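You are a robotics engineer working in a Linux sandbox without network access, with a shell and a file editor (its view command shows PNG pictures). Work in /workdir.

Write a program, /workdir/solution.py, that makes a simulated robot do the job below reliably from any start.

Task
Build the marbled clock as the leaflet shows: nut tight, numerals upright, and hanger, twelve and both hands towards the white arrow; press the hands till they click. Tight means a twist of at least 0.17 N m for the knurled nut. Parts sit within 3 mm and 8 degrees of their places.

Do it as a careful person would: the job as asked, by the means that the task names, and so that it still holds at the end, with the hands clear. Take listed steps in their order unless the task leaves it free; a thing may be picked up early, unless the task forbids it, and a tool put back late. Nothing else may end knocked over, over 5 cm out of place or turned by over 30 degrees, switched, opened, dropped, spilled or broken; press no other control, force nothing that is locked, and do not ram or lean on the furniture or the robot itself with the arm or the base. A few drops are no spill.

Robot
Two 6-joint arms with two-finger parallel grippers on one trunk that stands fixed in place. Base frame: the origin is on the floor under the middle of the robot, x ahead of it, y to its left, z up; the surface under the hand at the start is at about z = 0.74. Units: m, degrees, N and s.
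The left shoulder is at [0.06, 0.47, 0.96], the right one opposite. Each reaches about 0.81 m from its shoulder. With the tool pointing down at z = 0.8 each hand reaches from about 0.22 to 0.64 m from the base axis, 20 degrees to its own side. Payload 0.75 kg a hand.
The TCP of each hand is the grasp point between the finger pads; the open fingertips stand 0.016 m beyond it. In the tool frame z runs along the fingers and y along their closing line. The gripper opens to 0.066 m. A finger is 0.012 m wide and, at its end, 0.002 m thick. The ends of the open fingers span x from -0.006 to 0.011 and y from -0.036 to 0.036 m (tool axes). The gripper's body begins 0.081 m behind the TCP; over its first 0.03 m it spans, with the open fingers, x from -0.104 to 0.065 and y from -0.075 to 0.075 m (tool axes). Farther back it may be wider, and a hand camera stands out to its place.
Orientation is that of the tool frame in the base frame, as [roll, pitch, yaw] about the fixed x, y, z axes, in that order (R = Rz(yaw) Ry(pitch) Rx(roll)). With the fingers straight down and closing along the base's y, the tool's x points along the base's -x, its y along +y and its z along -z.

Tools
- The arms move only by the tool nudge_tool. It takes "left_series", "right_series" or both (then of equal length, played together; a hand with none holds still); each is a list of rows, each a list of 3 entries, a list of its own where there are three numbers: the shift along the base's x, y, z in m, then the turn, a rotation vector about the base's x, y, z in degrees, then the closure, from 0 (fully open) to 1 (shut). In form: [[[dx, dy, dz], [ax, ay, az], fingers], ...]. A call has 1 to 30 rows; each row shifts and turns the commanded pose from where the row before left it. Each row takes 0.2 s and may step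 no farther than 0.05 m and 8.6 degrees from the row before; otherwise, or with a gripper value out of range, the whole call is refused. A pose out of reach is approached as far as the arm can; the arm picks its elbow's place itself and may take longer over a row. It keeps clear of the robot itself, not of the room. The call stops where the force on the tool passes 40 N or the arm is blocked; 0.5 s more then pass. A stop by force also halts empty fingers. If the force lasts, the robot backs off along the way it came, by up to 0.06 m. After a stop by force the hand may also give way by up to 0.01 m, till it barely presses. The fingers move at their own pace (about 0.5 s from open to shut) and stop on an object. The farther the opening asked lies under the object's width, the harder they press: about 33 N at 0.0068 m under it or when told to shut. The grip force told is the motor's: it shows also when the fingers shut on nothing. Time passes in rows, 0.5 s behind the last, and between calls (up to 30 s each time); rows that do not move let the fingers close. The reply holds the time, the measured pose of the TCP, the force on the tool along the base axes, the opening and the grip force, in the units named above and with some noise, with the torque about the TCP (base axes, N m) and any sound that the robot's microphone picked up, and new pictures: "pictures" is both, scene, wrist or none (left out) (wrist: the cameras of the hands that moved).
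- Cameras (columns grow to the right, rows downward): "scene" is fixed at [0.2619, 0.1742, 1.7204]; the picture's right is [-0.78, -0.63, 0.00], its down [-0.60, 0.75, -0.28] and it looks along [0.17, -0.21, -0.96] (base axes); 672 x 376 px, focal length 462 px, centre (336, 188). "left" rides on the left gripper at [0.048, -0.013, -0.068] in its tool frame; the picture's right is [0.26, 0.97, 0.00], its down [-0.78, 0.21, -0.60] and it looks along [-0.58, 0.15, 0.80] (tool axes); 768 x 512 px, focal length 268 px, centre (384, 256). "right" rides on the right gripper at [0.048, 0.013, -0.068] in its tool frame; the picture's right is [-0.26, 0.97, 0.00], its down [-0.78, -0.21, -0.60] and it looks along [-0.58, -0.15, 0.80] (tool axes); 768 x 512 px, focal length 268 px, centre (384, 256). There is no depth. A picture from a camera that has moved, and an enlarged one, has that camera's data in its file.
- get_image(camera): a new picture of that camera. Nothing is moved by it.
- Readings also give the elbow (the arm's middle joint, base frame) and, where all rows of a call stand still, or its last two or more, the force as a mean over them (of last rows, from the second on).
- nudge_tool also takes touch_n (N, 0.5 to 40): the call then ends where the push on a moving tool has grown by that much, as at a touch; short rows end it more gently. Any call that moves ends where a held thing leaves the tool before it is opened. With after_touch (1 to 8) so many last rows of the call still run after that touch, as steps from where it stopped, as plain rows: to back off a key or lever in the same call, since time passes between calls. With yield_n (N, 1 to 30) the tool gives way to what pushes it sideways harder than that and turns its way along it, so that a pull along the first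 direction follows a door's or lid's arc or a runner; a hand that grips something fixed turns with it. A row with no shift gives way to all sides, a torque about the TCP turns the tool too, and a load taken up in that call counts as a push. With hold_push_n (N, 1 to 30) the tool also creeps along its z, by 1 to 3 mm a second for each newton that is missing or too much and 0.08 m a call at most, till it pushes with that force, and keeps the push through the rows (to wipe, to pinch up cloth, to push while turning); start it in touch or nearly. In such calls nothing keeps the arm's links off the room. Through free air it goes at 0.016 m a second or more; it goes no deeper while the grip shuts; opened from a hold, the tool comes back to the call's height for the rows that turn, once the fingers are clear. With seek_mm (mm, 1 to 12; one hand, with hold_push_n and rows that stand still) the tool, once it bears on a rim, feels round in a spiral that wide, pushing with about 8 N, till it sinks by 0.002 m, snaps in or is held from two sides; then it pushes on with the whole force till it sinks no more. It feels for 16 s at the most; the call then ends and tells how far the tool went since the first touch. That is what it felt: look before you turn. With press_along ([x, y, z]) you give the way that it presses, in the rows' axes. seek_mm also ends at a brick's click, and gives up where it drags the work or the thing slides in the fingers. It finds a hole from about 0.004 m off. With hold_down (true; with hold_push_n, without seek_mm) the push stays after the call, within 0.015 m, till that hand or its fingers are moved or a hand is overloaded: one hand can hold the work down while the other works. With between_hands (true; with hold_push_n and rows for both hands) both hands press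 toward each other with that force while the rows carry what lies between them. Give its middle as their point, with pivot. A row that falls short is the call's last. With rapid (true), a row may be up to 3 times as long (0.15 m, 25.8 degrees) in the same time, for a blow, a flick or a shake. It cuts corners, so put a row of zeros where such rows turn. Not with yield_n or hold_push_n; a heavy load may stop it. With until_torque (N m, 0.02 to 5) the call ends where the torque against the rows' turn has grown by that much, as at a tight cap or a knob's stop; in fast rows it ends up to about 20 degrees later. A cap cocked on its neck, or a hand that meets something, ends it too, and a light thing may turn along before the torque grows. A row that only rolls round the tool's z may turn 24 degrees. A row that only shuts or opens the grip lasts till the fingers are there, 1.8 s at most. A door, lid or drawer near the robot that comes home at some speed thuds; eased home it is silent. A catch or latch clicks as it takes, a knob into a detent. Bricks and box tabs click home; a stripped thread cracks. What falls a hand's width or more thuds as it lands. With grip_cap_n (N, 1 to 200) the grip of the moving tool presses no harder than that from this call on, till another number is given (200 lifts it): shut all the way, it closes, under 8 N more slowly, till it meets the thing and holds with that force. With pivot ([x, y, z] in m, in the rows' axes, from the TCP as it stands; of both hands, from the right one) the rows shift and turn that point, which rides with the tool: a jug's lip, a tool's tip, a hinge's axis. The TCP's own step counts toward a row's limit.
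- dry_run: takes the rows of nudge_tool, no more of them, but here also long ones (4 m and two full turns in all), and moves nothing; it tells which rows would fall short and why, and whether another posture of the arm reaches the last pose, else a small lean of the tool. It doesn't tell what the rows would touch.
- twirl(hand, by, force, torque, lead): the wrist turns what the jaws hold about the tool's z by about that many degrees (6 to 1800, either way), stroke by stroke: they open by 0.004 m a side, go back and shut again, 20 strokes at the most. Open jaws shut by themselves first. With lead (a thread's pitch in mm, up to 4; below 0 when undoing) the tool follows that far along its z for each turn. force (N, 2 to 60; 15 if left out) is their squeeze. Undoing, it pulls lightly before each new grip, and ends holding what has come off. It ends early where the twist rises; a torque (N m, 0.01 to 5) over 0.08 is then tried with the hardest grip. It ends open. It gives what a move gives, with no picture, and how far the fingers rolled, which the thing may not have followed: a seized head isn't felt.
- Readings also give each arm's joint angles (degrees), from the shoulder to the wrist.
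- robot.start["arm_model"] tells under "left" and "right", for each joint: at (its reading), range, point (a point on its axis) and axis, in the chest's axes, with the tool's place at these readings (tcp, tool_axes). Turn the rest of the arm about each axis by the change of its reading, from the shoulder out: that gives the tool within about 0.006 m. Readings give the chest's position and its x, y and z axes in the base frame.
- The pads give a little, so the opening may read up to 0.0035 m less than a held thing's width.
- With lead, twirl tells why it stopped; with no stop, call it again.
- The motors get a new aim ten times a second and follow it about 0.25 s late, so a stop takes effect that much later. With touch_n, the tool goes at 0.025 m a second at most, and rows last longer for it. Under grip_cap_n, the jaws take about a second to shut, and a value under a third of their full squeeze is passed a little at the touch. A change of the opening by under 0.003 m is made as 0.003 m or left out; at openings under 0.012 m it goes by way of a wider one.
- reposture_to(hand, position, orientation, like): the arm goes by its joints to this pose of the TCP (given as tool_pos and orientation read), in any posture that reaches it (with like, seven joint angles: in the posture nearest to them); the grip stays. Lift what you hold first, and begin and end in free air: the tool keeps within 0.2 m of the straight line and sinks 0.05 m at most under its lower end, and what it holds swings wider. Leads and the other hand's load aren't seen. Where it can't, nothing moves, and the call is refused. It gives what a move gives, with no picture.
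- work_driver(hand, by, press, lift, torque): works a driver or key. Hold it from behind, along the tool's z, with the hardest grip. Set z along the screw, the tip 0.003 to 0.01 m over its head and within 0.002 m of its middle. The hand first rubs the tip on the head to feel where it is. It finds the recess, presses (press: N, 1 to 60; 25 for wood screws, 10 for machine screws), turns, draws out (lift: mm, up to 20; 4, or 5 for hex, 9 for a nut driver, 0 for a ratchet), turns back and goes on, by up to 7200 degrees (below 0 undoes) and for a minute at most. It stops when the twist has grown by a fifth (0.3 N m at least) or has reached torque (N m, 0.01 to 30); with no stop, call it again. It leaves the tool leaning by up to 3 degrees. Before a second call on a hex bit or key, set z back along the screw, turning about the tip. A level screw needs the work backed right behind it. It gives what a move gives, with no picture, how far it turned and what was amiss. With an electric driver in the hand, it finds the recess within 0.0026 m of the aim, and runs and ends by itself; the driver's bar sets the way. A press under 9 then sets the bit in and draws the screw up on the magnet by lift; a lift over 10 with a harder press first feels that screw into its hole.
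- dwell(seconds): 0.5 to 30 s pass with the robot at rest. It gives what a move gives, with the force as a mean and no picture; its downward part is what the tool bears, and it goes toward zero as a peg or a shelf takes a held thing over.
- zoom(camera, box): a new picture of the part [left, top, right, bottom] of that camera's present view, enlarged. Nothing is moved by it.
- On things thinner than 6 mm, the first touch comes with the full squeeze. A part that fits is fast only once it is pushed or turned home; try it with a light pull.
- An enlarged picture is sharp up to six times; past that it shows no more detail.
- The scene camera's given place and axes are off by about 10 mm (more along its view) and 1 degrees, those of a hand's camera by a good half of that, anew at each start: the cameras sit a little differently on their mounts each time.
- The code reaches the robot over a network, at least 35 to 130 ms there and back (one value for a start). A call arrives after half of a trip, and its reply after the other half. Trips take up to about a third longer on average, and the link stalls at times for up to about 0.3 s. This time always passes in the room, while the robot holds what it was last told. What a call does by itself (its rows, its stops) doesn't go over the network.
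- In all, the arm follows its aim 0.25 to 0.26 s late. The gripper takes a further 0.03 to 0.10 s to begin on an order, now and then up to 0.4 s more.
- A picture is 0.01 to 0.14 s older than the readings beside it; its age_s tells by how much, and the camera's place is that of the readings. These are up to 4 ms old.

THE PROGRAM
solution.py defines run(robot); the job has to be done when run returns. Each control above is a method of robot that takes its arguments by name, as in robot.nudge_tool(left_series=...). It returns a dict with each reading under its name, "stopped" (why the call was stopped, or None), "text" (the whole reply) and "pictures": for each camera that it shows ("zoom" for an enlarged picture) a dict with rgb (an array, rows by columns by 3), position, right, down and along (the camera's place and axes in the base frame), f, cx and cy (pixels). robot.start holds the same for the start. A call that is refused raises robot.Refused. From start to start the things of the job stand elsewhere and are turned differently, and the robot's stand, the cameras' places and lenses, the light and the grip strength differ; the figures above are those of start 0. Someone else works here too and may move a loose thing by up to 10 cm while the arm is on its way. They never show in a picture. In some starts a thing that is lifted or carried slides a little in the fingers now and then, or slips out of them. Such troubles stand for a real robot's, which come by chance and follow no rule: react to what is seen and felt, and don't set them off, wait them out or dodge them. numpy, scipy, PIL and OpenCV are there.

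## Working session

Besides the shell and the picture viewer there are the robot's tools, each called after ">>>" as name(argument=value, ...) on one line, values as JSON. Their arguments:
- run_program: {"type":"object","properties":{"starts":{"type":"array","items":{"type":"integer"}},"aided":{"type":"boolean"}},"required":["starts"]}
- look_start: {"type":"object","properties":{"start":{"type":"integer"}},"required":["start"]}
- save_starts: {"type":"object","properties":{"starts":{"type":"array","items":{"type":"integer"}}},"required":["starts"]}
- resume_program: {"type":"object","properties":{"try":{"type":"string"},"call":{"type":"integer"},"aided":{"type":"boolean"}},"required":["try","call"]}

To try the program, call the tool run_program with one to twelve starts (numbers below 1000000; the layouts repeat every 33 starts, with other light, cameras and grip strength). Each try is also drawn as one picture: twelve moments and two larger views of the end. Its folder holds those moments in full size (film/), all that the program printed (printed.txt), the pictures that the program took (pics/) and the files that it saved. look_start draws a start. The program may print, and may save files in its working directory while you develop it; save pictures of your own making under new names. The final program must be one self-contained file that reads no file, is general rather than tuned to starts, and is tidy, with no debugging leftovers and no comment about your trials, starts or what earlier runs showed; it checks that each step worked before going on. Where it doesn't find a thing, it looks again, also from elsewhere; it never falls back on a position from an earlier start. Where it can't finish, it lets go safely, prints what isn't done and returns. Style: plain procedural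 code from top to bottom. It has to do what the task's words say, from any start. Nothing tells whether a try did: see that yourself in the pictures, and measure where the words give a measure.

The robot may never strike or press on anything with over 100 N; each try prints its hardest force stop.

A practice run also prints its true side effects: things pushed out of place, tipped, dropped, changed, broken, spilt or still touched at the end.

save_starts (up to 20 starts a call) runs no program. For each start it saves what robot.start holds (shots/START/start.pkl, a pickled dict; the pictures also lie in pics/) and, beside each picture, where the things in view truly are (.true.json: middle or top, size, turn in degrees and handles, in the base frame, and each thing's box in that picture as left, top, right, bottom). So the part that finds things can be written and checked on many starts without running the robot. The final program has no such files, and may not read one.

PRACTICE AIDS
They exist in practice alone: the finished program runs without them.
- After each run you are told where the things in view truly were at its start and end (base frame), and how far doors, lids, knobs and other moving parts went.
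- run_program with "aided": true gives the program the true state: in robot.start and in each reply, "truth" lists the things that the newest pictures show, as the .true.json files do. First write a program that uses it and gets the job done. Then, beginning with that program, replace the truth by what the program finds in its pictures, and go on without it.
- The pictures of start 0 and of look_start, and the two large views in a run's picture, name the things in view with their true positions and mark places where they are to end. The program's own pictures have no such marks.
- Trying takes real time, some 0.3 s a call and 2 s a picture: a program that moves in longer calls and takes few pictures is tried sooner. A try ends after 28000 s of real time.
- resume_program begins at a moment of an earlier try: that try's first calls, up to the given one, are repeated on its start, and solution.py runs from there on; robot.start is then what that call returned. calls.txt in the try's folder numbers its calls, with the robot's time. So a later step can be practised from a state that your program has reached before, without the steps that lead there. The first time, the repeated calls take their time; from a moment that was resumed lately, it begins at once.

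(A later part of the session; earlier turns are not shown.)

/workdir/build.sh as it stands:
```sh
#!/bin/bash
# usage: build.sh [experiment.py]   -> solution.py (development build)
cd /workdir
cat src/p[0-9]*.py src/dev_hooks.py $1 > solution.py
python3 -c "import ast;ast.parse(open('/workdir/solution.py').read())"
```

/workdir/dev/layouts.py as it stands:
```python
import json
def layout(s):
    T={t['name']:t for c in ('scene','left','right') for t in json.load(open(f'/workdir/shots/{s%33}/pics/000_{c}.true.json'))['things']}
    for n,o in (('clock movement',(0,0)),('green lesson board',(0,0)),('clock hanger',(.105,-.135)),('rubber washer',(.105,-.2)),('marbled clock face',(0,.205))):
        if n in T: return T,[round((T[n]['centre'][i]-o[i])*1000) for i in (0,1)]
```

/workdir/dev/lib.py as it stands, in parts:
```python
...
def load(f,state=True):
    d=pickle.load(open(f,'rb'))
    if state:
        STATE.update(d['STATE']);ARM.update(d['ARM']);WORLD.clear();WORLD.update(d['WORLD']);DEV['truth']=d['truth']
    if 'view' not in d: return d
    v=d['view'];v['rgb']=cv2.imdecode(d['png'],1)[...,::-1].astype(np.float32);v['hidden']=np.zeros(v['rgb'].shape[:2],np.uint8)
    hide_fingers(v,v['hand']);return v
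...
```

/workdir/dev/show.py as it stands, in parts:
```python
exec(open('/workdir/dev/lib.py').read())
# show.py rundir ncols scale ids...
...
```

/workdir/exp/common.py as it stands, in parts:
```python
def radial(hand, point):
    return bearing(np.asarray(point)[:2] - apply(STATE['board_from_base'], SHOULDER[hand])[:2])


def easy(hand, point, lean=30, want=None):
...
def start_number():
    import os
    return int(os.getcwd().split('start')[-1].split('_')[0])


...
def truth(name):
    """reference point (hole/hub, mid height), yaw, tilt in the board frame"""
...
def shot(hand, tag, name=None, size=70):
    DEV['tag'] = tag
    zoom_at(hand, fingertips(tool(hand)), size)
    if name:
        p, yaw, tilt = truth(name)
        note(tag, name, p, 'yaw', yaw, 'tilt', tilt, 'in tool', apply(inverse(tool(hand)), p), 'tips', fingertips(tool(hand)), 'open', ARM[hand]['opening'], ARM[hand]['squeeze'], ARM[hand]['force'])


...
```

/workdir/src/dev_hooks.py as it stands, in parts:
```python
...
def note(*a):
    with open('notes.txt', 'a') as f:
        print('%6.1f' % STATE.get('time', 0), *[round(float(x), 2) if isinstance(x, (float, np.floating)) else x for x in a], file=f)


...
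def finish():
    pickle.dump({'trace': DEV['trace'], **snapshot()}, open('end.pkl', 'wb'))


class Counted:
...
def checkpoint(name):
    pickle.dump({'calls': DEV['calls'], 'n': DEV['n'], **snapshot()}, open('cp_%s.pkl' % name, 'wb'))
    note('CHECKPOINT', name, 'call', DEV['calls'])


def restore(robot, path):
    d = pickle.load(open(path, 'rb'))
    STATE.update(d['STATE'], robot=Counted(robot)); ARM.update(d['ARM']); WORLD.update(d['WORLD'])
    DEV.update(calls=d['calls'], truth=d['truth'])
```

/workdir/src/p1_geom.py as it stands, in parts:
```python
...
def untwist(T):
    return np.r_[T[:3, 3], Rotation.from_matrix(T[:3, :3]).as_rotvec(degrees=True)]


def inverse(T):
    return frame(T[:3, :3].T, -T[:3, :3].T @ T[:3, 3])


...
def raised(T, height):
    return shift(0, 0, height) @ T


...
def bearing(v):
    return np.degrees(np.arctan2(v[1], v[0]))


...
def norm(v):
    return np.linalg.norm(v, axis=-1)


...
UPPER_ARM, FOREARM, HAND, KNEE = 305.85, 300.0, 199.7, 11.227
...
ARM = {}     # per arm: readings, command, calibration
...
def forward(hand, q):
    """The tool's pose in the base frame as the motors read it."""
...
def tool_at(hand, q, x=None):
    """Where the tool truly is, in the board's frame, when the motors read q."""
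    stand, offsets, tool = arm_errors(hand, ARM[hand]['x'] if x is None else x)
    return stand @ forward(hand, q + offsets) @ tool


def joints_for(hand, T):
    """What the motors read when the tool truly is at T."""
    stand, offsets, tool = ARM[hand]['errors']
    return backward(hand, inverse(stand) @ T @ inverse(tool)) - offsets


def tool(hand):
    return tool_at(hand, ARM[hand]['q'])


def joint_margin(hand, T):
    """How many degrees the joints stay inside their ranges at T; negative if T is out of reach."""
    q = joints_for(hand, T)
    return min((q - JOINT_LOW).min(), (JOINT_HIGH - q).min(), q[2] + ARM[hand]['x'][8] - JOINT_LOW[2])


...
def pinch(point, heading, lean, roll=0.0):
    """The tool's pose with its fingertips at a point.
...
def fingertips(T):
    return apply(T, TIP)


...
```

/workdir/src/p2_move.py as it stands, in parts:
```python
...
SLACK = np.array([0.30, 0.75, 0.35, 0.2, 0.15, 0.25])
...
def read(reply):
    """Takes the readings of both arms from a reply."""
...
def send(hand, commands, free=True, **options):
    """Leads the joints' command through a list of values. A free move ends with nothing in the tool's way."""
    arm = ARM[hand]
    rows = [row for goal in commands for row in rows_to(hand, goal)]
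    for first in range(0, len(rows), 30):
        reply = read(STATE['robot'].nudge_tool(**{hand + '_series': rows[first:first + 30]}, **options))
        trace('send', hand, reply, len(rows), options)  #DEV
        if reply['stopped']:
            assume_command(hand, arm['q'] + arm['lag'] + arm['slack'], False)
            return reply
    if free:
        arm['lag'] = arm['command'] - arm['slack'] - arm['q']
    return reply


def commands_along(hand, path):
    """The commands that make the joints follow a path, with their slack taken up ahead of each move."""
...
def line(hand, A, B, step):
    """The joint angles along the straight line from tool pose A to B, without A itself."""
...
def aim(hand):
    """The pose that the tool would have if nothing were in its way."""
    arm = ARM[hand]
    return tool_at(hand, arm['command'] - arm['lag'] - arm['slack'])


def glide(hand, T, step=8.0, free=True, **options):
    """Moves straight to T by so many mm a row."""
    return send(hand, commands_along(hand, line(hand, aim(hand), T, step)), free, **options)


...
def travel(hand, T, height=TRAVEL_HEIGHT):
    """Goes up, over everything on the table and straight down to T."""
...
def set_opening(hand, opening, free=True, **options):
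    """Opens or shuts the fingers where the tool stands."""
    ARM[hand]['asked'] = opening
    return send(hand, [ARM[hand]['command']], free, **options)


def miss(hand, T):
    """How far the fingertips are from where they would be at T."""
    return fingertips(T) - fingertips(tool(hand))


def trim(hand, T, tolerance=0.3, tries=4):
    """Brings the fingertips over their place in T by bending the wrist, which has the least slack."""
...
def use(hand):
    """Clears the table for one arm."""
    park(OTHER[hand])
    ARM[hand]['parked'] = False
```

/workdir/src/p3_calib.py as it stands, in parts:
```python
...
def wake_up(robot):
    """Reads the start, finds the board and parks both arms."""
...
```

```bash
cd /workdir && cat > /tmp/t.py <<'E'
exec(open('/workdir/dev/lib.py').read())
from scipy.optimize import least_squares
def grav(h,q):
    # potential: masses at elbow, wrist, hand centre
    def z(q):
        T=forward(h,q);w=T[:3,3]-HAND*T[:3,2];e=UPPER_ARM*np.cos(np.radians(q[1]+KNEE))
        return np.array([e,w[2],T[2,2]*100,T[2,0]*100])
    return np.array([(z(q+.01*e)-z(q))/np.radians(.01) for e in np.eye(6)])/1000   # 6x4
KP=np.array([43,265,227,10.4,37,10.4])
def sim(p,h,log,G):
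    S=p[:6];q=None;out=[]
    for l,g in zip(log,G):
        if q is None: q=l[3]+(g@p[6:10])/KP*57.3;out.append(l[3]);continue
        for c in l[1]: q=np.clip(q,c-S,c+S)
        out.append(q-(g@p[6:10])/KP*57.3)
    return np.array(out)
for f in sorted(glob.glob('runs/018*/log.pkl')):
    load(f.replace('log','end'));h,log=pickle.load(open(f,'rb'))
    G=[grav(h,l[3]) for l in log]
    for which in (2,3):
        Tm=[forward(h,l[which]) for l in log]
        def res(p,full=False):
            Q=sim(p,h,log,G);P=[forward(h,q) for q in Q]
            a=np.array([np.r_[fingertips(A)-fingertips(B),untwist(A@inverse(B))[3:]*3] for A,B in zip(Tm,P)])
            return a if full else a.ravel()
        r=least_squares(res,np.r_[SLACK,1,1,1,0],loss='soft_l1',diff_step=1e-2,max_nfev=25)
        a=res(r.x,True);print(f,h,which,r.x,'rms',a.std(0),'mean',a.mean(0))
    for kind in ('travel','d10','lat','d5','up','tiny','slow'):
        i=np.array([i for i,l in enumerate(log) if l[0]==kind and i>0])
        print('  %6s'%kind,'rms',np.sqrt((a[i,:3]**2).mean(0)),'mean',a[i,:3].mean(0),'diff',np.sqrt(((a[i]-a[i-1])[:,:3]**2).mean(0)), 'rot diff',np.sqrt(((a[i]-a[i-1])[:,3:]**2).mean(0))/3)
E
python3 /tmp/t.py
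```

```text
runs/018_start0/log.pkl left 2 [ 0.2  -0.    0.02  0.2   0.41  0.33  1.06  1.18  1.03  0.07] rms [1.65 2.17 6.45 2.11 1.76 0.54] mean [-0.42  1.04 -6.08  1.15  0.84 -0.03]
runs/018_start0/log.pkl left 3 [0.19 0.   0.   0.2  0.43 0.33 1.06 1.18 1.03 0.07] rms [1.62 2.11 6.15 2.05 1.73 0.55] mean [-0.43  1.   -6.31  1.15  0.85 -0.05]
  travel rms [0.81 1.51 8.5 ] mean [ 0.57  0.03 -5.51] diff [1.19 2.13 7.57] rot diff [0.69 0.36 0.23]
     d10 rms [1.07 1.43 9.01] mean [ 0.23  0.2  -5.8 ] diff [1.11 1.39 7.65] rot diff [0.58 0.5  0.1 ]
     lat rms [1.45 1.56 9.31] mean [-0.27  0.53 -6.7 ] diff [1.31 1.62 5.65] rot diff [0.51 0.44 0.23]
      d5 rms [0.76 0.93 4.47] mean [ 0.1   0.3  -3.99] diff [ 3.64  4.64 12.89] rot diff [1.57 1.34 0.17]
      up rms [ 4.83  6.71 21.21] mean [ -4.69   6.56 -20.75] diff [ 4.84  6.41 17.41] rot diff [2.22 1.79 0.24]
    tiny rms [0.72 1.17 5.16] mean [-0.15  0.67 -4.68] diff [0.35 0.32 0.76] rot diff [0.07 0.06 0.06]
    slow rms [0.77 1.04 4.88] mean [-0.12  0.4  -4.39] diff [0.44 0.79 0.99] rot diff [0.12 0.07 0.13]
runs/018_start33/log.pkl right 2 [ 0.22 -0.    0.02  0.1   0.42  0.26  1.09  1.28  1.02 -0.01] rms [2.35 1.06 6.39 0.86 2.6  0.5 ] mean [-1.11 -0.45 -6.65 -0.41  1.7  -0.01]
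runs/018_start33/log.pkl right 3 [ 0.21  0.    0.    0.1   0.44  0.26  1.08  1.25  1.02 -0.01] rms [2.31 1.02 6.14 0.85 2.57 0.49] mean [-1.05 -0.45 -6.86 -0.42  1.65 -0.02]
  travel rms [1.25 0.57 9.83] mean [-0.32 -0.17 -7.33] diff [1.67 0.97 8.37] rot diff [0.26 0.84 0.33]
     d10 rms [1.26 0.65 9.01] mean [-0.41  0.03 -6.43] diff [0.7  0.5  1.45] rot diff [0.05 0.14 0.13]
     lat rms [ 2.48  1.21 11.2 ] mean [-1.92 -0.42 -9.  ] diff [2.36 1.16 6.21] rot diff [0.26 0.76 0.23]
      d5 rms [1.02 0.9  6.77] mean [-0.26 -0.14 -5.02] diff [ 5.48  1.79 11.64] rot diff [0.63 1.87 0.17]
      up rms [ 7.47  2.55 18.19] mean [ -7.37  -2.1  -17.72] diff [ 7.29  2.58 14.63] rot diff [0.8  2.48 0.1 ]
    tiny rms [0.86 0.81 6.53] mean [-0.16 -0.38 -5.08] diff [0.37 0.25 0.66] rot diff [0.05 0.08 0.05]
    slow rms [0.94 0.9  6.48] mean [-0.39 -0.51 -5.11] diff [0.35 0.22 1.03] rot diff [0.05 0.08 0.07]
runs/018_start7/log.pkl right 2 [0.22 0.38 0.   0.21 0.41 0.32 1.04 1.13 1.03 0.06] rms [1.57 1.93 5.08 1.62 1.44 0.52] mean [-1.01 -1.42 -9.46 -2.08  1.62  0.13]
runs/018_start7/log.pkl right 3 [0.21 0.4  0.   0.21 0.4  0.31 1.04 1.12 1.02 0.06] rms [1.49 1.79 4.65 1.51 1.35 0.53] mean [-1.1  -1.53 -9.84 -2.17  1.68  0.14]
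  travel rms [ 1.32  1.17 10.81] mean [-0.52 -0.35 -9.46] diff [1.72 1.73 6.67] rot diff [0.45 0.51 0.24]
     d10 rms [0.8  0.99 9.07] mean [-0.33 -0.51 -8.33] diff [1.05 0.91 3.58] rot diff [0.23 0.31 0.15]
     lat rms [ 1.26  2.21 12.31] mean [ -0.87  -1.42 -11.23] diff [1.2  1.79 4.27] rot diff [0.47 0.37 0.19]
      d5 rms [ 1.05  1.74 10.26] mean [-0.61 -1.21 -9.32] diff [3.1  3.46 6.84] rot diff [0.94 0.89 0.17]
      up rms [ 4.89  5.78 17.55] mean [ -4.74  -5.62 -17.13] diff [4.39 4.75 8.71] rot diff [1.23 1.21 0.31]
    tiny rms [1.24 1.75 9.5 ] mean [-0.93 -1.34 -8.88] diff [0.31 0.28 0.75] rot diff [0.07 0.07 0.05]
    slow rms [1.23 1.5  8.95] mean [-0.76 -1.16 -8.55] diff [0.42 0.47 1.57] rot diff [0.17 0.18 0.11]
```

```bash
cd /workdir && cat > /tmp/t.py <<'E'
exec(open('/workdir/dev/lib.py').read())
from scipy.optimize import minimize
def grav(h,q):
    def z(q):
        T=forward(h,q);w=T[:3,3]-HAND*T[:3,2];e=UPPER_ARM*np.cos(np.radians(q[1]+KNEE))
        return np.array([e,w[2],T[2,2]*100,T[2,0]*100])
    return np.array([(z(q+.01*e)-z(q))/np.radians(.01) for e in np.eye(6)])/1000   # 6x4
KP=np.array([43,265,227,10.4,37,10.4])
def play(S,log):
    q=log[0][3];out=[]
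    for l in log:
        for c in l[1]: q=np.clip(q,c-S,c+S)
        out.append(q)
    return np.array(out)
def cart(h,q):
    T=forward(h,q);return np.array([np.r_[fingertips(forward(h,q+.01*e))-fingertips(T),untwist(forward(h,q+.01*e)@inverse(T))[3:]*2]/.01 for e in np.eye(6)]).T
for f in sorted(glob.glob('runs/018*/log.pkl')):
    load(f.replace('log','end'));h,log=pickle.load(open(f,'rb'))
    G=np.array([grav(h,l[3]) for l in log])/KP[None,:,None]*57.3;J=np.array([cart(h,l[3]) for l in log])
    X=np.concatenate([G,np.broadcast_to(np.eye(6),(len(log),6,6))],2)
    for which in (2,3):
        Q=np.array([l[which] for l in log])
        def fit(S,full=False):
            y=np.einsum('nij,nj->ni',J,play(abs(S),log)-Q);A=J@X
            c=np.linalg.lstsq(A.reshape(-1,A.shape[2]),y.ravel(),rcond=None)[0];a=y-A@c
            return (a,c) if full else (np.sqrt(1+a**2)).sum()
        r=minimize(fit,SLACK,method='Powell',options=dict(xtol=.01,ftol=1e-4));a,c=fit(r.x,True)
        print(f,h,which,'S',abs(r.x),'c',c,'rms',a.std(0))
    for kind in ('travel','d10','lat','d5','up','tiny','slow'):
        i=np.array([i for i,l in enumerate(log) if l[0]==kind and i>0])
        print('  %6s'%kind,'rms',np.sqrt((a[i,:3]**2).mean(0)),'mean',a[i,:3].mean(0),'diff',np.sqrt(((a[i]-a[i-1])[:,:3]**2).mean(0)), 'rot diff',np.sqrt(((a[i]-a[i-1])[:,3:]**2).mean(0))/2)
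E
python3 /tmp/t.py
```

```text
runs/018_start0/log.pkl left 2 S [0.19 0.76 0.36 0.09 0.05 0.21] c [ 42.8  -13.43  -0.5    0.7   -0.    -0.7   -1.33   0.08  -0.23  -0.04] rms [0.9  0.99 1.41 0.39 0.34 0.4 ]
runs/018_start0/log.pkl left 3 S [0.18 0.72 0.33 0.09 0.05 0.2 ] c [ 40.56 -12.18  -0.54   0.7   -0.    -0.66  -1.24   0.08  -0.21  -0.04] rms [0.84 0.94 1.28 0.37 0.33 0.4 ]
  travel rms [0.78 0.97 0.92] mean [-0.5   0.29 -0.34] diff [1.03 1.44 1.43] rot diff [0.27 0.22 0.2 ]
     d10 rms [0.88 0.85 1.49] mean [-0.27  0.27 -0.48] diff [0.59 0.99 1.22] rot diff [0.17 0.11 0.09]
     lat rms [0.97 1.11 0.87] mean [-0.06  0.17  0.06] diff [1.08 1.02 1.51] rot diff [0.19 0.13 0.22]
      d5 rms [0.83 0.88 1.31] mean [-0.06 -0.01 -0.28] diff [0.54 0.9  1.59] rot diff [0.17 0.17 0.14]
      up rms [0.83 0.93 1.67] mean [-0.17  0.02  0.01] diff [0.79 0.9  1.93] rot diff [0.19 0.25 0.15]
    tiny rms [0.73 0.94 1.32] mean [ 0.17 -0.35  0.35] diff [0.34 0.31 0.74] rot diff [0.07 0.06 0.06]
    slow rms [0.76 0.89 1.04] mean [ 0.08 -0.01 -0.08] diff [0.46 0.82 1.01] rot diff [0.12 0.07 0.12]
runs/018_start33/log.pkl right 2 S [0.22 0.7  0.35 0.02 0.11 0.14] c [25.59 -3.74  1.19 -0.11 -0.02 -0.49 -0.7   0.07 -0.08 -0.06] rms [0.7  0.75 1.2  0.28 0.38 0.33]
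runs/018_start33/log.pkl right 3 S [0.21 0.67 0.29 0.01 0.07 0.13] c [21.47 -1.78  1.19 -0.11 -0.03 -0.46 -0.57  0.08 -0.07 -0.07] rms [0.64 0.68 1.24 0.28 0.37 0.33]
  travel rms [0.91 0.51 2.51] mean [ 0.15 -0.03  1.17] diff [1.13 0.87 3.11] rot diff [0.22 0.34 0.34]
     d10 rms [0.82 0.55 1.45] mean [ 0.11 -0.24  0.37] diff [0.64 0.59 1.27] rot diff [0.1  0.14 0.12]
     lat rms [0.8  0.81 0.76] mean [ 0.21 -0.22  0.12] diff [0.87 0.78 1.4 ] rot diff [0.14 0.23 0.21]
      d5 rms [0.7  0.77 1.14] mean [ 0.02 -0.09 -0.2 ] diff [0.77 0.67 1.37] rot diff [0.19 0.25 0.2 ]
      up rms [0.7  0.64 1.01] mean [-0.08  0.18 -0.22] diff [0.73 0.75 1.83] rot diff [0.21 0.25 0.16]
    tiny rms [0.43 0.66 0.87] mean [-0.11  0.14 -0.17] diff [0.37 0.25 0.65] rot diff [0.05 0.08 0.05]
    slow rms [0.47 0.77 1.27] mean [ 0.05  0.25 -0.19] diff [0.33 0.22 1.02] rot diff [0.06 0.08 0.07]
runs/018_start7/log.pkl right 2 S [0.19 0.69 0.46 0.1  0.16 0.28] c [13.18  2.72  0.33  0.4  -0.   -0.3  -0.37  0.08 -0.06 -0.01] rms [0.8  0.91 1.44 0.37 0.31 0.3 ]
runs/018_start7/log.pkl right 3 S [0.18 0.66 0.4  0.09 0.13 0.27] c [12.63  2.79  0.45  0.34 -0.01 -0.32 -0.35  0.09 -0.06 -0.02] rms [0.75 0.86 1.38 0.36 0.29 0.29]
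  travel rms [1.19 1.2  1.71] mean [ 0.01 -0.55 -0.31] diff [1.33 1.27 2.05] rot diff [0.2  0.21 0.2 ]
     d10 rms [0.91 0.86 1.  ] mean [-0.21 -0.47 -0.62] diff [0.98 0.83 1.83] rot diff [0.13 0.22 0.1 ]
     lat rms [0.79 1.19 1.58] mean [-0.16 -0.06  0.57] diff [0.83 1.11 1.98] rot diff [0.22 0.13 0.2 ]
      d5 rms [0.66 0.87 1.1 ] mean [-0.06  0.18  0.33] diff [0.67 0.92 1.77] rot diff [0.23 0.18 0.15]
      up rms [0.67 1.03 1.42] mean [-0.   -0.16  0.14] diff [0.89 0.94 1.32] rot diff [0.31 0.17 0.22]
    tiny rms [0.6  0.67 1.47] mean [ 0.23  0.28 -0.11] diff [0.31 0.28 0.75] rot diff [0.07 0.07 0.05]
    slow rms [0.82 0.59 1.09] mean [0.14 0.1  0.33] diff [0.39 0.4  2.56] rot diff [0.08 0.15 0.11]
```

```bash
cd /workdir && sed -i 's/^SLACK = .*/SLACK = np.array([0.17, 0.66, 0.32, 0.05, 0.08, 0.15])/' src/p2_move.py && cat > exp/e8.py <<'E'


def creep(hand, commands, step=0.7):
    arm = ARM[hand]
    out, last = [], arm['command']
    for c in commands:
        n = int(np.ceil(norm(forward(hand, c)[:3, 3] - forward(hand, last)[:3, 3]) / step))
        out += list(np.linspace(last, c, max(n, 1) + 1)[1:]); last = c
    return send(hand, out + [last])


def run(robot):
    wake_up(Counted(robot))
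    rng = np.random.default_rng(start_number())
    log = []
    h = 'right' if start_number() % 2 else 'left'
    use(h)
    arm = ARM[h]
    for k in range(40):
        T = None
        while T is None:
            p = np.array([rng.uniform(-70, 70), rng.uniform(-70, 70), 870])
            T = easy(h, p, rng.choice([30, 30, 10]), rng.uniform(-180, 180))
        travel(h, raised(T, 10), 890)
        e = [miss(h, raised(T, 10))]
        glide(h, T, 3); e.append(miss(h, T))
        v = k % 4
        for i in range(4):
            if norm(miss(h, T)[:2]) > 0.3:
                if v == 0: trim(h, T, 0.3, 1)
                if v == 1: glide(h, T, 0.6)
                if v == 2: creep(h, commands_along(h, line(h, aim(h), T, 0.6)))
                if v == 3:
                    error = miss(h, T)[:2]
                    here = fingertips(tool(h))
                    J = np.array([fingertips(tool_at(h, arm['q'] + 0.1 * x)) - here for x in np.eye(6)[3:5]]).T[:2] / 0.1
                    q = arm['command'] - arm['lag'] - arm['slack']
                    q[3:5] += 0.8 * np.linalg.solve(J.T @ J + 0.05 * np.eye(2), J.T @ error)
                    creep(h, commands_along(h, [q]), 0.4)
            e.append(miss(h, T))
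        B = raised(aim(h), -4)
        if k // 4 % 2: glide(h, B, 0.6)
        else: creep(h, commands_along(h, line(h, aim(h), B, 0.6)))
        e.append(miss(h, raised(T, -4)))
        log.append((v, k // 4 % 2, np.array(e)))
    pickle.dump((h, log), open('log.pkl', 'wb'))
    finish()
E
./build.sh "exp/common.py exp/e8.py"
```

```text
(no output)
```

>>> run_program(starts=[0,7])

```text
start 0: the program ran to its end; ended at 708 s after 288 calls; force stops 0; side effects: none; picture: runs/019_start0/film.png
truly, at the start (base frame, m): clock hanger middle [0.555, -0.185, 0.761], turned -90.0 degrees; rubber washer middle [0.555, -0.25, 0.761], turned 90.0 degrees; marbled clock face middle [0.45, 0.155, 0.786], turned -65.0 degrees; numeral twelve peg middle [0.531, -0.129, 0.76], turned 15.0 degrees; numeral three peg middle [0.606, -0.08, 0.76], turned -137.0 degrees; numeral six peg middle [0.366, -0.193, 0.76], turned 20.0 degrees; numeral nine peg middle [0.356, -0.129, 0.76], turned 64.0 degrees; knurled nut middle [0.454, -0.15, 0.756], turned -58.0 degrees; hour hand middle [0.307, -0.202, 0.756], turned -98.0 degrees; minute hand middle [0.543, -0.045, 0.757], turned 10.0 degrees; clock movement middle [0.45, -0.05, 0.78], turned -90.0 degrees; green lesson board middle [0.45, -0.05, 0.761], turned -90.0 degrees; thin pin middle [0.336, 0.335, 0.774], turned 90.0 degrees; thick pin middle [0.374, 0.335, 0.774], turned 90.0 degrees; thick pin middle [0.415, 0.336, 0.774], turned 90.0 degrees; folded paint shirt middle [0.43, -0.485, 0.771], turned -89.0 degrees
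truly, at the end (base frame, m): clock hanger middle [0.555, -0.185, 0.761], turned -90.0 degrees; rubber washer middle [0.555, -0.25, 0.761], turned 90.0 degrees; marbled clock face middle [0.45, 0.155, 0.786], turned -65.0 degrees; numeral twelve peg middle [0.531, -0.129, 0.76], turned 15.0 degrees; numeral three peg middle [0.606, -0.08, 0.76], turned -137.0 degrees; numeral six peg middle [0.366, -0.193, 0.76], turned 20.0 degrees; numeral nine peg middle [0.356, -0.129, 0.76], turned 64.0 degrees; knurled nut middle [0.454, -0.15, 0.756], turned -58.0 degrees; hour hand middle [0.307, -0.202, 0.756], turned -98.0 degrees; minute hand middle [0.543, -0.045, 0.757], turned 10.0 degrees; clock movement middle [0.45, -0.05, 0.78], turned -90.0 degrees; green lesson board middle [0.45, -0.05, 0.761], turned -90.0 degrees; folded paint shirt middle [0.43, -0.485, 0.771], turned -89.0 degrees; folded paint shirt middle [0.44, -0.481, 0.75], turned -91.0 degrees; thick pin middle [0.415, 0.336, 0.774], turned 90.0 degrees; thick pin middle [0.374, 0.335, 0.774], turned 90.0 degrees

start 7: the program ran to its end; ended at 754 s after 289 calls; force stops 0; side effects: none; picture: runs/019_start7/film.png
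truly, at the start (base frame, m): clock hanger middle [0.555, -0.135, 0.761], turned -90.0 degrees; rubber washer middle [0.555, -0.2, 0.761], turned 90.0 degrees; marbled clock face middle [0.45, 0.205, 0.786], turned -65.0 degrees; numeral twelve peg middle [0.327, -0.268, 0.76], turned -71.0 degrees; numeral three peg middle [0.385, 0.021, 0.76], turned -5.0 degrees; numeral six peg middle [0.52, -0.048, 0.76], turned -19.0 degrees; numeral nine peg middle [0.44, 0.099, 0.76], turned -62.0 degrees; knurled nut middle [0.559, 0.042, 0.756], turned -52.0 degrees; hour hand middle [0.341, 0.104, 0.756], turned 65.0 degrees; minute hand middle [0.626, -0.21, 0.746], turned -92.0 degrees; thin pin middle [0.336, 0.385, 0.774], turned 90.0 degrees; thick pin middle [0.374, 0.385, 0.774], turned 90.0 degrees; thick pin middle [0.415, 0.386, 0.774], turned 90.0 degrees; thin pin middle [0.416, 0.425, 0.774], turned 90.0 degrees; thick pin middle [0.335, 0.424, 0.774], turned 90.0 degrees; guide peg middle [0.374, 0.425, 0.765], turned 90.0 degrees
truly, at the end (base frame, m): clock hanger middle [0.555, -0.135, 0.761], turned -90.0 degrees; rubber washer middle [0.555, -0.2, 0.761], turned 90.0 degrees; marbled clock face middle [0.45, 0.205, 0.786], turned -65.0 degrees; numeral twelve peg middle [0.327, -0.268, 0.76], turned -71.0 degrees; numeral three peg middle [0.385, 0.021, 0.76], turned -5.0 degrees; numeral six peg middle [0.52, -0.048, 0.76], turned -19.0 degrees; numeral nine peg middle [0.44, 0.099, 0.76], turned -62.0 degrees; knurled nut middle [0.559, 0.042, 0.756], turned -52.0 degrees; hour hand middle [0.341, 0.104, 0.756], turned 65.0 degrees; clock movement middle [0.45, 0.0, 0.78], turned -90.0 degrees; green lesson board middle [0.45, 0.0, 0.761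], turned -90.0 degrees; thin pin middle [0.416, 0.425, 0.774], turned 90.0 degrees; thin pin middle [0.455, 0.426, 0.774], turned 90.0 degrees; thick pin middle [0.335, 0.424, 0.774], turned 90.0 degrees; guide peg middle [0.374, 0.425, 0.765], turned 90.0 degrees; thin pin middle [0.336, 0.385, 0.774], turned 90.0 degrees
```

```bash
cd /workdir && cat > /tmp/t.py <<'E'
import glob,pickle,numpy as np
np.set_printoptions(precision=2,suppress=True,linewidth=200)
L=[l for f in sorted(glob.glob('runs/019*/log.pkl')) for l in pickle.load(open(f,'rb'))[1]]
for v in range(4):
    E=np.array([l[2] for l in L if l[0]==v]);r=np.hypot(E[...,0],E[...,1])
    print(v,'xy rms',np.sqrt((r**2).mean(0)),'med',np.median(r,0),'z',np.sqrt((E[...,2]**2).mean(0)))
for w in range(2):
    E=np.array([l[2] for l in L if l[1]==w]);d=E[:,-1]-E[:,-2];print(w,np.sqrt((d**2).mean(0)),np.median(abs(d),0))
E
python3 /tmp/t.py
```

```text
0 xy rms [2.82 1.75 1.3  0.72 0.71 0.75 1.3 ] med [1.58 1.29 0.83 0.57 0.49 0.42 0.62] z [4.67 4.32 4.6  4.64 5.02 4.88 5.61]
1 xy rms [1.55 1.34 1.39 1.5  1.07 1.21 1.94] med [1.48 1.16 1.07 0.87 0.8  0.85 1.01] z [5.98 3.76 2.57 2.55 2.38 2.35 3.44]
2 xy rms [1.86 1.3  1.37 1.35 1.43 1.51 1.48] med [1.61 1.15 1.12 1.16 0.93 1.01 1.16] z [5.63 3.69 2.54 1.58 2.13 3.13 2.72]
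3 xy rms [1.55 1.57 1.74 1.23 1.   1.2  1.51] med [1.33 1.07 1.32 0.78 0.74 0.93 1.14] z [3.29 3.32 4.09 4.5  4.9  5.95 6.18]
0 [0.93 1.03 3.3 ] [0.61 0.56 3.01]
1 [0.88 1.03 3.54] [0.56 0.58 2.67]
```

```bash
cd /workdir && cat > /tmp/t.py <<'E'
exec(open('/workdir/dev/lib.py').read())
h,L=pickle.load(open('runs/019_start7/log.pkl','rb'))
for l in L[:12]: print(l[0],l[1],l[2][:,2],np.hypot(*l[2][:,:2].T))
d=load('runs/019_start7/end.pkl')
last=None
for t in [t for t in d['trace'] if t[1]==h][10:36]:
    if last is not None: print('%5.1f'%t[2],t[9][0] if t[9] else '','dq',t[3]-last[3],'dc',t[4]-last[4],'c-q',(t[4]-t[3])[:3],'s',t[5][:3],'elb %d'%t[3][2])
    last=t
E
python3 /tmp/t.py
```

```text
0 0 [ 5.52  7.96  9.56 12.82 13.87  9.3   6.08] [6.55 3.23 1.98 0.79 1.   0.95 3.2 ]
1 0 [ 0.67 -2.18 -0.08  1.37 -0.73  3.66  0.25] [1.46 0.65 1.05 1.8  0.82 0.87 1.04]
2 0 [ 3.86 -0.46  0.75  1.29 -3.36  2.04  1.23] [1.35 0.96 0.7  0.93 0.75 0.96 0.44]
3 0 [-5.79  1.74  4.61  5.13  5.66  6.06  3.06] [1.34 1.19 1.52 1.14 0.94 0.09 0.28]
0 1 [-0.22 -0.49  1.37  2.57  2.45  2.15 -1.37] [0.96 0.93 0.95 1.12 1.11 0.99 1.42]
1 1 [-0.57  4.95  1.87 -6.56 -6.56 -6.56 -3.84] [1.78 1.31 1.59 0.1  0.1  0.1  0.76]
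2 1 [-3.27  4.7   0.29  0.81  1.61 -5.29 -5.07] [1.51 1.57 1.78 2.41 1.95 1.32 1.2 ]
3 1 [ 2.44  1.57  0.07 -4.12 -7.53 -0.59  1.53] [2.22 1.8  1.24 2.45 0.5  0.56 1.12]
0 0 [-5.35  1.24  1.24  1.24  1.24  1.24  0.66] [1.23 0.16 0.16 0.16 0.16 0.16 0.7 ]
1 0 [ 0.46  0.71  0.89  2.24 -1.19 -0.69  0.01] [1.75 0.42 1.09 0.58 0.37 1.69 0.06]
2 0 [-1.17 -1.01  0.97  2.23 -2.46  2.39  0.61] [1.03 0.97 0.36 0.85 0.96 0.81 0.47]
3 0 [-1.22  0.29  1.31  1.83  2.56  4.08  3.2 ] [1.67 0.68 1.1  0.53 0.83 1.   1.17]
 32.1 40 dq [-1.72 -0.87  3.37  7.4  -0.83 61.87] dc [0. 0. 0. 0. 0. 0.] c-q [-0.33 -3.1   1.55] s [-0.17 -0.66  0.32] elb 23
 33.7 4 dq [-0.22 -1.73  4.84  0.27 -3.53 -0.55] dc [-0.18 -1.47  4.71  0.18 -3.35 -0.61] c-q [-0.29 -2.84  1.42] s [-0.17 -0.66  0.32] elb 28
 35.1 4 dq [-0.    0.02  0.36 -0.06 -0.43 -0.14] dc [ 0.38  1.58 -0.77 -0.19  0.34 -0.06] c-q [ 0.1  -1.28  0.29] s [ 0.17  0.66 -0.32] elb 28
 36.1 2 dq [-0.02 -0.22  0.64  0.03  0.22 -0.07] dc [ 0.04  0.24 -0.49 -0.03  0.61  0.37] c-q [ 0.16 -0.82 -0.85] s [ 0.17  0.66 -0.32] elb 29
 37.5 4 dq [ 0.01  0.72 -1.8  -0.08  1.03  0.03] dc [ 0.07  0.46 -1.13 -0.06  0.38  0.14] c-q [ 0.22 -1.08 -0.18] s [ 0.17  0.66 -0.32] elb 27
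 38.5 2 dq [ 0.03 -0.64  2.11 -0.04 -1.63  0.08] dc [ 0.05 -1.58  1.31  0.12 -0.81  0.11] c-q [ 0.24 -2.01 -0.99] s [ 0.17 -0.66  0.32] elb 29
 40.7 8 dq [-0.01 -0.35  0.81 -0.01 -0.6  -0.06] dc [ 0.   -0.05  0.89  0.   -0.82 -0.37] c-q [ 0.25 -1.71 -0.9 ] s [ 0.17 -0.66  0.32] elb 30
 47.4 40 dq [   3.66    3.03   -6.91  -24.63   -2.13 -208.93] dc [   4.74    2.65   -2.8   -31.91   -7.23 -262.04] c-q [ 1.33 -2.09  3.21] s [ 0.17 -0.66  0.32] elb 23
 50.1 40 dq [  1.12  -0.54   5.07  -7.03  -5.61 -53.17] dc [0. 0. 0. 0. 0. 0.] c-q [ 0.22 -1.54 -1.86] s [ 0.17 -0.66  0.32] elb 28
 51.3 3 dq [ 0.02  0.48  0.18 -0.17 -0.63  0.33] dc [-0.36  1.4   1.12 -0.38 -1.28  0.66] c-q [-0.16 -0.62 -0.92] s [-0.17  0.66  0.32] elb 28
 56.7 24 dq [-0.03 -0.49  1.38 -0.51 -1.13  0.67] dc [-0.05 -1.72  0.94 -0.21 -0.65  0.33] c-q [-0.18 -1.84 -1.36] s [-0.17 -0.66  0.32] elb 30
 60.9 18 dq [-0.04  0.08 -0.12  0.3  -0.06 -0.31] dc [-0.02  1.42 -1.08  0.4   0.65 -0.64] c-q [-0.17 -0.5  -2.32] s [-0.17  0.66 -0.32] elb 30
 62.3 4 dq [ 0.03  0.03 -1.06  0.29  1.25  0.03] dc [ 0.    0.02 -0.32  0.    0.55 -0.03] c-q [-0.19 -0.52 -1.58] s [-0.17  0.66 -0.32] elb 29
 65.5 13 dq [-0.03  0.46  0.13 -0.28 -0.14 -0.32] dc [ 0.    0.    1.38 -0.39 -0.87 -0.05] c-q [-0.16 -0.98 -0.33] s [-0.17  0.66  0.32] elb 29
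 67.8 8 dq [ 0.02  0.34 -0.02 -0.06 -0.45  0.08] dc [ 0.    0.    0.73 -0.08 -0.67  0.64] c-q [-0.18 -1.31  0.42] s [-0.17  0.66  0.32] elb 29
 71.4 15 dq [  4.37 -22.72  39.14  -5.28  -3.39  30.84] dc [  4.6  -21.84  38.68  -5.33  -3.26  30.71] c-q [ 0.05 -0.43 -0.04] s [0.17 0.66 0.32] elb 68
 73.2 6 dq [-0.15  1.64  0.44 -0.17 -1.66  0.61] dc [-0.45  1.57  0.29 -0.31 -1.09  0.67] c-q [-0.26 -0.5  -0.19] s [-0.17  0.66  0.32] elb 68
 74.8 5 dq [-0.04  0.32  0.07 -0.25  0.41 -0.02] dc [ 0.    0.    0.   -0.08  0.4   0.  ] c-q [-0.22 -0.81 -0.26] s [-0.17  0.66  0.32] elb 68
 76.7 6 dq [-0.04  0.02  0.03  0.09 -0.22  0.05] dc [ 0.    0.    0.    0.27 -0.46  0.  ] c-q [-0.18 -0.83 -0.29] s [-0.17  0.66  0.32] elb 68
 78.1 4 dq [ 0.01  0.07 -0.1   0.2  -0.38  0.09] dc [ 0.    0.    0.    0.19 -0.19  0.  ] c-q [-0.18 -0.9  -0.19] s [-0.17  0.66  0.32] elb 68
 79.7 5 dq [-0.   -0.04  0.15 -0.01  0.05 -0.03] dc [0.   0.   0.   0.04 0.36 0.  ] c-q [-0.18 -0.86 -0.34] s [-0.17  0.66  0.32] elb 68
 82.1 9 dq [-0.02  0.13 -0.04 -0.02 -0.04  0.3 ] dc [ 0.    0.3   0.26 -0.2  -0.63  0.31] c-q [-0.16 -0.69 -0.05] s [-0.17  0.66  0.32] elb 68
 88.7 57 dq [-10.71  -1.09  -8.98  31.62   4.3   99.29] dc [-20.75   3.4   -9.6   61.23  -4.03 192.9 ] c-q [-10.2    3.8   -0.67] s [-0.17  0.66  0.32] elb 59
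 94.7 57 dq [-9.8   4.26 -0.38 28.99 -8.52 94.33] dc [0. 0. 0. 0. 0. 0.] c-q [-0.4  -0.46 -0.29] s [-0.17  0.66  0.32] elb 59
 96.1 4 dq [-0.34  0.98  0.24  0.85 -0.72 -1.38] dc [-0.23  0.84  0.59  0.86 -1.06 -1.21] c-q [-0.29 -0.6   0.06] s [-0.17  0.66  0.32] elb 59
```

```bash
cd /workdir && python3 - <<'E'
s=open('exp/e8.py').read()
s=s.replace("T = easy(h, p, rng.choice([30, 30, 10]), rng.uniform(-180, 180))","T = pinch(p, radial(h, p) + rng.uniform(15, 80), rng.choice([30, 30, 15]))\n            if joint_margin(h, T) < 3 or joints_for(h, T)[2] < 45: T = None")
s=s.replace("870])","850])").replace("890)","860)")
open('exp/e8.py','w').write(s)
E
./build.sh "exp/common.py exp/e8.py"
```

```text
(no output)
```

>>> run_program(starts=[10,7])

```text
start 10: the program ran to its end; ended at 514 s after 273 calls; force stops 0; side effects: none; picture: runs/020_start10/film.png
truly, at the start (base frame, m): clock hanger middle [0.505, -0.135, 0.761], turned -90.0 degrees; rubber washer middle [0.505, -0.2, 0.761], turned 90.0 degrees; marbled clock face middle [0.4, 0.205, 0.786], turned -65.0 degrees; numeral twelve peg middle [0.327, -0.274, 0.76], turned 44.0 degrees; numeral three peg middle [0.457, 0.006, 0.76], turned -19.0 degrees; numeral six peg middle [0.557, -0.283, 0.76], turned -56.0 degrees; numeral nine peg middle [0.287, -0.085, 0.76], turned 29.0 degrees; knurled nut middle [0.494, -0.054, 0.756], turned -100.0 degrees; hour hand middle [0.545, -0.038, 0.756], turned 179.0 degrees; minute hand middle [0.366, -0.091, 0.757], turned -106.0 degrees; clock movement middle [0.4, 0.0, 0.78], turned -90.0 degrees; folded paint shirt middle [0.38, -0.435, 0.771], turned -89.0 degrees; green lesson board middle [0.4, 0.0, 0.761], turned -90.0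 degrees; folded paint shirt middle [0.39, -0.431, 0.75], turned -91.0 degrees; thin pin middle [0.286, 0.385, 0.774], turned 90.0 degrees; thick pin middle [0.324, 0.385, 0.774], turned 90.0 degrees
truly, at the end (base frame, m): clock hanger middle [0.505, -0.135, 0.761], turned -90.0 degrees; rubber washer middle [0.505, -0.2, 0.761], turned 90.0 degrees; marbled clock face middle [0.4, 0.205, 0.786], turned -65.0 degrees; numeral twelve peg middle [0.327, -0.274, 0.76], turned 44.0 degrees; numeral three peg middle [0.457, 0.006, 0.76], turned -19.0 degrees; numeral nine peg middle [0.287, -0.085, 0.76], turned 29.0 degrees; knurled nut middle [0.494, -0.054, 0.756], turned -100.0 degrees; hour hand middle [0.545, -0.038, 0.756], turned 179.0 degrees; minute hand middle [0.366, -0.091, 0.757], turned -106.0 degrees; clock movement middle [0.4, 0.0, 0.78], turned -90.0 degrees; green lesson board middle [0.4, 0.0, 0.761], turned -90.0 degrees; folded paint shirt middle [0.38, -0.435, 0.771], turned -89.0 degrees; folded paint shirt middle [0.39, -0.431, 0.75], turned -91.0 degrees; leaflet middle [0.701, -0.034, 0.873], turned -91.0 degrees; thick pin middle [0.324, 0.385, 0.774], turned 90.0 degrees; thin pin middle [0.286, 0.385, 0.774], turned 90.0 degrees

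start 7: the program ran to its end; ended at 568 s after 271 calls; force stops 0; side effects: none; picture: runs/020_start7/film.png
truly, at the start (base frame, m): clock hanger middle [0.555, -0.135, 0.761], turned -90.0 degrees; rubber washer middle [0.555, -0.2, 0.761], turned 90.0 degrees; marbled clock face middle [0.45, 0.205, 0.786], turned -65.0 degrees; numeral twelve peg middle [0.327, -0.268, 0.76], turned -71.0 degrees; numeral three peg middle [0.385, 0.021, 0.76], turned -5.0 degrees; numeral six peg middle [0.52, -0.048, 0.76], turned -19.0 degrees; numeral nine peg middle [0.44, 0.099, 0.76], turned -62.0 degrees; knurled nut middle [0.559, 0.042, 0.756], turned -52.0 degrees; hour hand middle [0.341, 0.104, 0.756], turned 65.0 degrees; minute hand middle [0.626, -0.21, 0.746], turned -92.0 degrees; thin pin middle [0.336, 0.385, 0.774], turned 90.0 degrees; thick pin middle [0.374, 0.385, 0.774], turned 90.0 degrees; thick pin middle [0.415, 0.386, 0.774], turned 90.0 degrees; thin pin middle [0.416, 0.425, 0.774], turned 90.0 degrees; thick pin middle [0.335, 0.424, 0.774], turned 90.0 degrees; guide peg middle [0.374, 0.425, 0.765], turned 90.0 degrees
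truly, at the end (base frame, m): clock hanger middle [0.555, -0.135, 0.761], turned -90.0 degrees; marbled clock face middle [0.45, 0.205, 0.786], turned -65.0 degrees; numeral twelve peg middle [0.327, -0.268, 0.76], turned -71.0 degrees; numeral three peg middle [0.385, 0.021, 0.76], turned -5.0 degrees; numeral six peg middle [0.52, -0.048, 0.76], turned -19.0 degrees; numeral nine peg middle [0.44, 0.099, 0.76], turned -62.0 degrees; knurled nut middle [0.559, 0.042, 0.756], turned -52.0 degrees; hour hand middle [0.341, 0.104, 0.756], turned 65.0 degrees; minute hand middle [0.626, -0.21, 0.746], turned -92.0 degrees; clock movement middle [0.45, 0.0, 0.78], turned -90.0 degrees; green lesson board middle [0.45, 0.0, 0.761], turned -90.0 degrees; thin pin middle [0.416, 0.425, 0.774], turned 90.0 degrees; thin pin middle [0.455, 0.426, 0.774], turned 90.0 degrees; thick pin middle [0.335, 0.424, 0.774], turned 90.0 degrees; guide peg middle [0.374, 0.425, 0.765], turned 90.0 degrees; thin pin middle [0.336, 0.385, 0.774], turned 90.0 degrees
```

```bash
cd /workdir && cat > /tmp/t.py <<'E'
import glob,pickle,numpy as np
np.set_printoptions(precision=2,suppress=True,linewidth=200)
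L=[l for f in sorted(glob.glob('runs/020*/log.pkl')) for l in pickle.load(open(f,'rb'))[1]]
for v in range(4):
    E=np.array([l[2] for l in L if l[0]==v]);r=np.hypot(E[...,0],E[...,1])
    print(v,'xy rms',np.sqrt((r**2).mean(0)),'med',np.median(r,0),'z',np.sqrt((E[...,2]**2).mean(0)))
for w in range(2):
    E=np.array([l[2] for l in L if l[1]==w]);d=E[:,-1]-E[:,-2];print(w,np.sqrt((d**2).mean(0)),np.median(abs(d),0),d.mean(0))
E
python3 /tmp/t.py
```

```text
0 xy rms [2.2  1.42 1.09 0.89 0.89 0.67 1.45] med [1.79 0.8  0.66 0.56 0.67 0.42 0.88] z [3.39 2.31 1.41 1.54 1.67 1.66 1.62]
1 xy rms [2.46 1.77 1.48 1.22 1.43 1.15 1.69] med [1.86 1.49 1.12 0.88 1.24 0.92 1.14] z [1.98 2.02 1.8  1.79 1.27 1.75 2.33]
2 xy rms [2.41 1.38 1.44 1.52 1.48 1.4  1.6 ] med [2.05 1.1  1.17 1.19 1.33 1.04 1.38] z [1.65 1.83 1.98 2.07 2.49 1.66 1.88]
3 xy rms [1.5  1.04 1.03 1.26 1.12 0.72 1.31] med [1.16 0.98 0.74 0.77 0.84 0.61 0.95] z [1.97 2.13 2.21 2.72 2.89 3.01 1.96]
0 [0.96 0.96 1.94] [0.39 0.72 1.22] [ 0.05  0.07 -1.12]
1 [0.79 0.75 2.1 ] [0.5  0.42 1.85] [-0.34 -0.22 -1.5 ]
```

```bash
cd /workdir
python3 - <<'E'
s=open('/workdir/src/p2_move.py').read()
import re
s=re.sub(r"SLACK = np.array\(.*\)","SLACK = np.array([0.18, 0.72, 0.35, 0.07, 0.1, 0.18])",s,1)
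s=s.replace("""        arm['lag'] = arm['command'] - arm['slack'] - arm['q']
    return reply""","""        arm['lag'] += 0.7 * (arm['command'] - arm['slack'] - arm['q'] - arm['lag'])
    return reply""")
open('/workdir/src/p2_move.py','w').write(s)
E
cat > exp/e9.py <<'E'


def run(robot):
    restore(robot, '/workdir/runs/017_start0/cp_nuton.pkl')
    h = 'right'
    arm = ARM[h]
    arm['lag'] = arm['command'] - arm['slack'] - arm['q']
    z = 791.0

    def swing(a, b, z0, z1, **o):
        n = int(abs(b - a) / 8) + 1
        path = [joints_for(h, pinch((0, 0, z0 + (z1 - z0) * t), a + (b - a) * t, 0)) for t in np.arange(1, n + 1) / n]
        return send(h, commands_along(h, path), **o)
    a = 130
    for k in range(16):
        r = swing(a, 70, z - 2, z - 3, free=False, until_torque=0.25)
        note('fwd', bearing(tool(h)[:2, 0]), fingertips(tool(h)), r['right_torque'], arm['force'], arm['opening'])
        set_opening(h, 33, free=False)
        shot(h, 'stroke')
        p, yaw, tilt = truth('nut'); note(k, p, yaw, tilt, truth('face'))
        z = max(p[2] - 1, 785)
        if r['stopped']: break
        swing(70, 190, z, z); a = 190
        set_opening(h, 0, free=False, grip_cap_n=20)
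    checkpoint('nut')
    finish()
E
./build.sh "exp/common.py exp/e9.py"
```

```text
<stdin>:3: DeprecationWarning: 'count' is passed as positional argument
```

>>> resume_program(try="017_start0", call=149, aided=true)

```text
start 0: the program ran to its end; ended at 405 s after 80 calls; force stops 0; side effects: clock nut is still touched; picture: runs/021_start0/film.png
truly, at the start (base frame, m): clock hanger middle [0.555, -0.185, 0.761], turned -90.0 degrees; rubber washer middle [0.555, -0.25, 0.761], turned 90.0 degrees; marbled clock face middle [0.45, 0.155, 0.786], turned -65.0 degrees; numeral twelve peg middle [0.531, -0.129, 0.76], turned 15.0 degrees; numeral three peg middle [0.606, -0.08, 0.76], turned -137.0 degrees; numeral six peg middle [0.366, -0.193, 0.76], turned 20.0 degrees; numeral nine peg middle [0.356, -0.129, 0.76], turned 64.0 degrees; knurled nut middle [0.454, -0.15, 0.756], turned -58.0 degrees; hour hand middle [0.307, -0.202, 0.756], turned -98.0 degrees; minute hand middle [0.543, -0.045, 0.757], turned 10.0 degrees; clock movement middle [0.45, -0.05, 0.78], turned -90.0 degrees; green lesson board middle [0.45, -0.05, 0.761], turned -90.0 degrees; thin pin middle [0.336, 0.335, 0.774], turned 90.0 degrees; thick pin middle [0.374, 0.335, 0.774], turned 90.0 degrees; thick pin middle [0.415, 0.336, 0.774], turned 90.0 degrees; folded paint shirt middle [0.43, -0.485, 0.771], turned -89.0 degrees
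truly, at the end (base frame, m): marbled clock face middle [0.45, -0.049, 0.778], turned -94.0 degrees; numeral twelve peg middle [0.531, -0.129, 0.76], turned 15.0 degrees; numeral three peg middle [0.606, -0.08, 0.76], turned -137.0 degrees; numeral six peg middle [0.366, -0.193, 0.76], turned 20.0 degrees; numeral nine peg middle [0.356, -0.129, 0.76], turned 64.0 degrees; knurled nut middle [0.451, -0.049, 0.787], turned -42.0 degrees; hour hand middle [0.307, -0.202, 0.756], turned -98.0 degrees; minute hand middle [0.543, -0.045, 0.757], turned 10.0 degrees; clock movement middle [0.451, -0.049, 0.78], turned -90.0 degrees; green lesson board middle [0.45, -0.05, 0.761], turned -90.0 degrees; thin pin middle [0.416, 0.375, 0.774], turned 90.0 degrees; thin pin middle [0.455, 0.376, 0.774], turned 90.0 degrees; guide peg middle [0.374, 0.375, 0.765], turned 90.0 degrees; thin pin middle [0.336, 0.335, 0.774], turned 90.0 degrees; thick pin middle [0.374, 0.335, 0.774], turned 90.0 degrees; comb bar middle [0.525, 0.63, 0.826], turned -90.0 degrees
```

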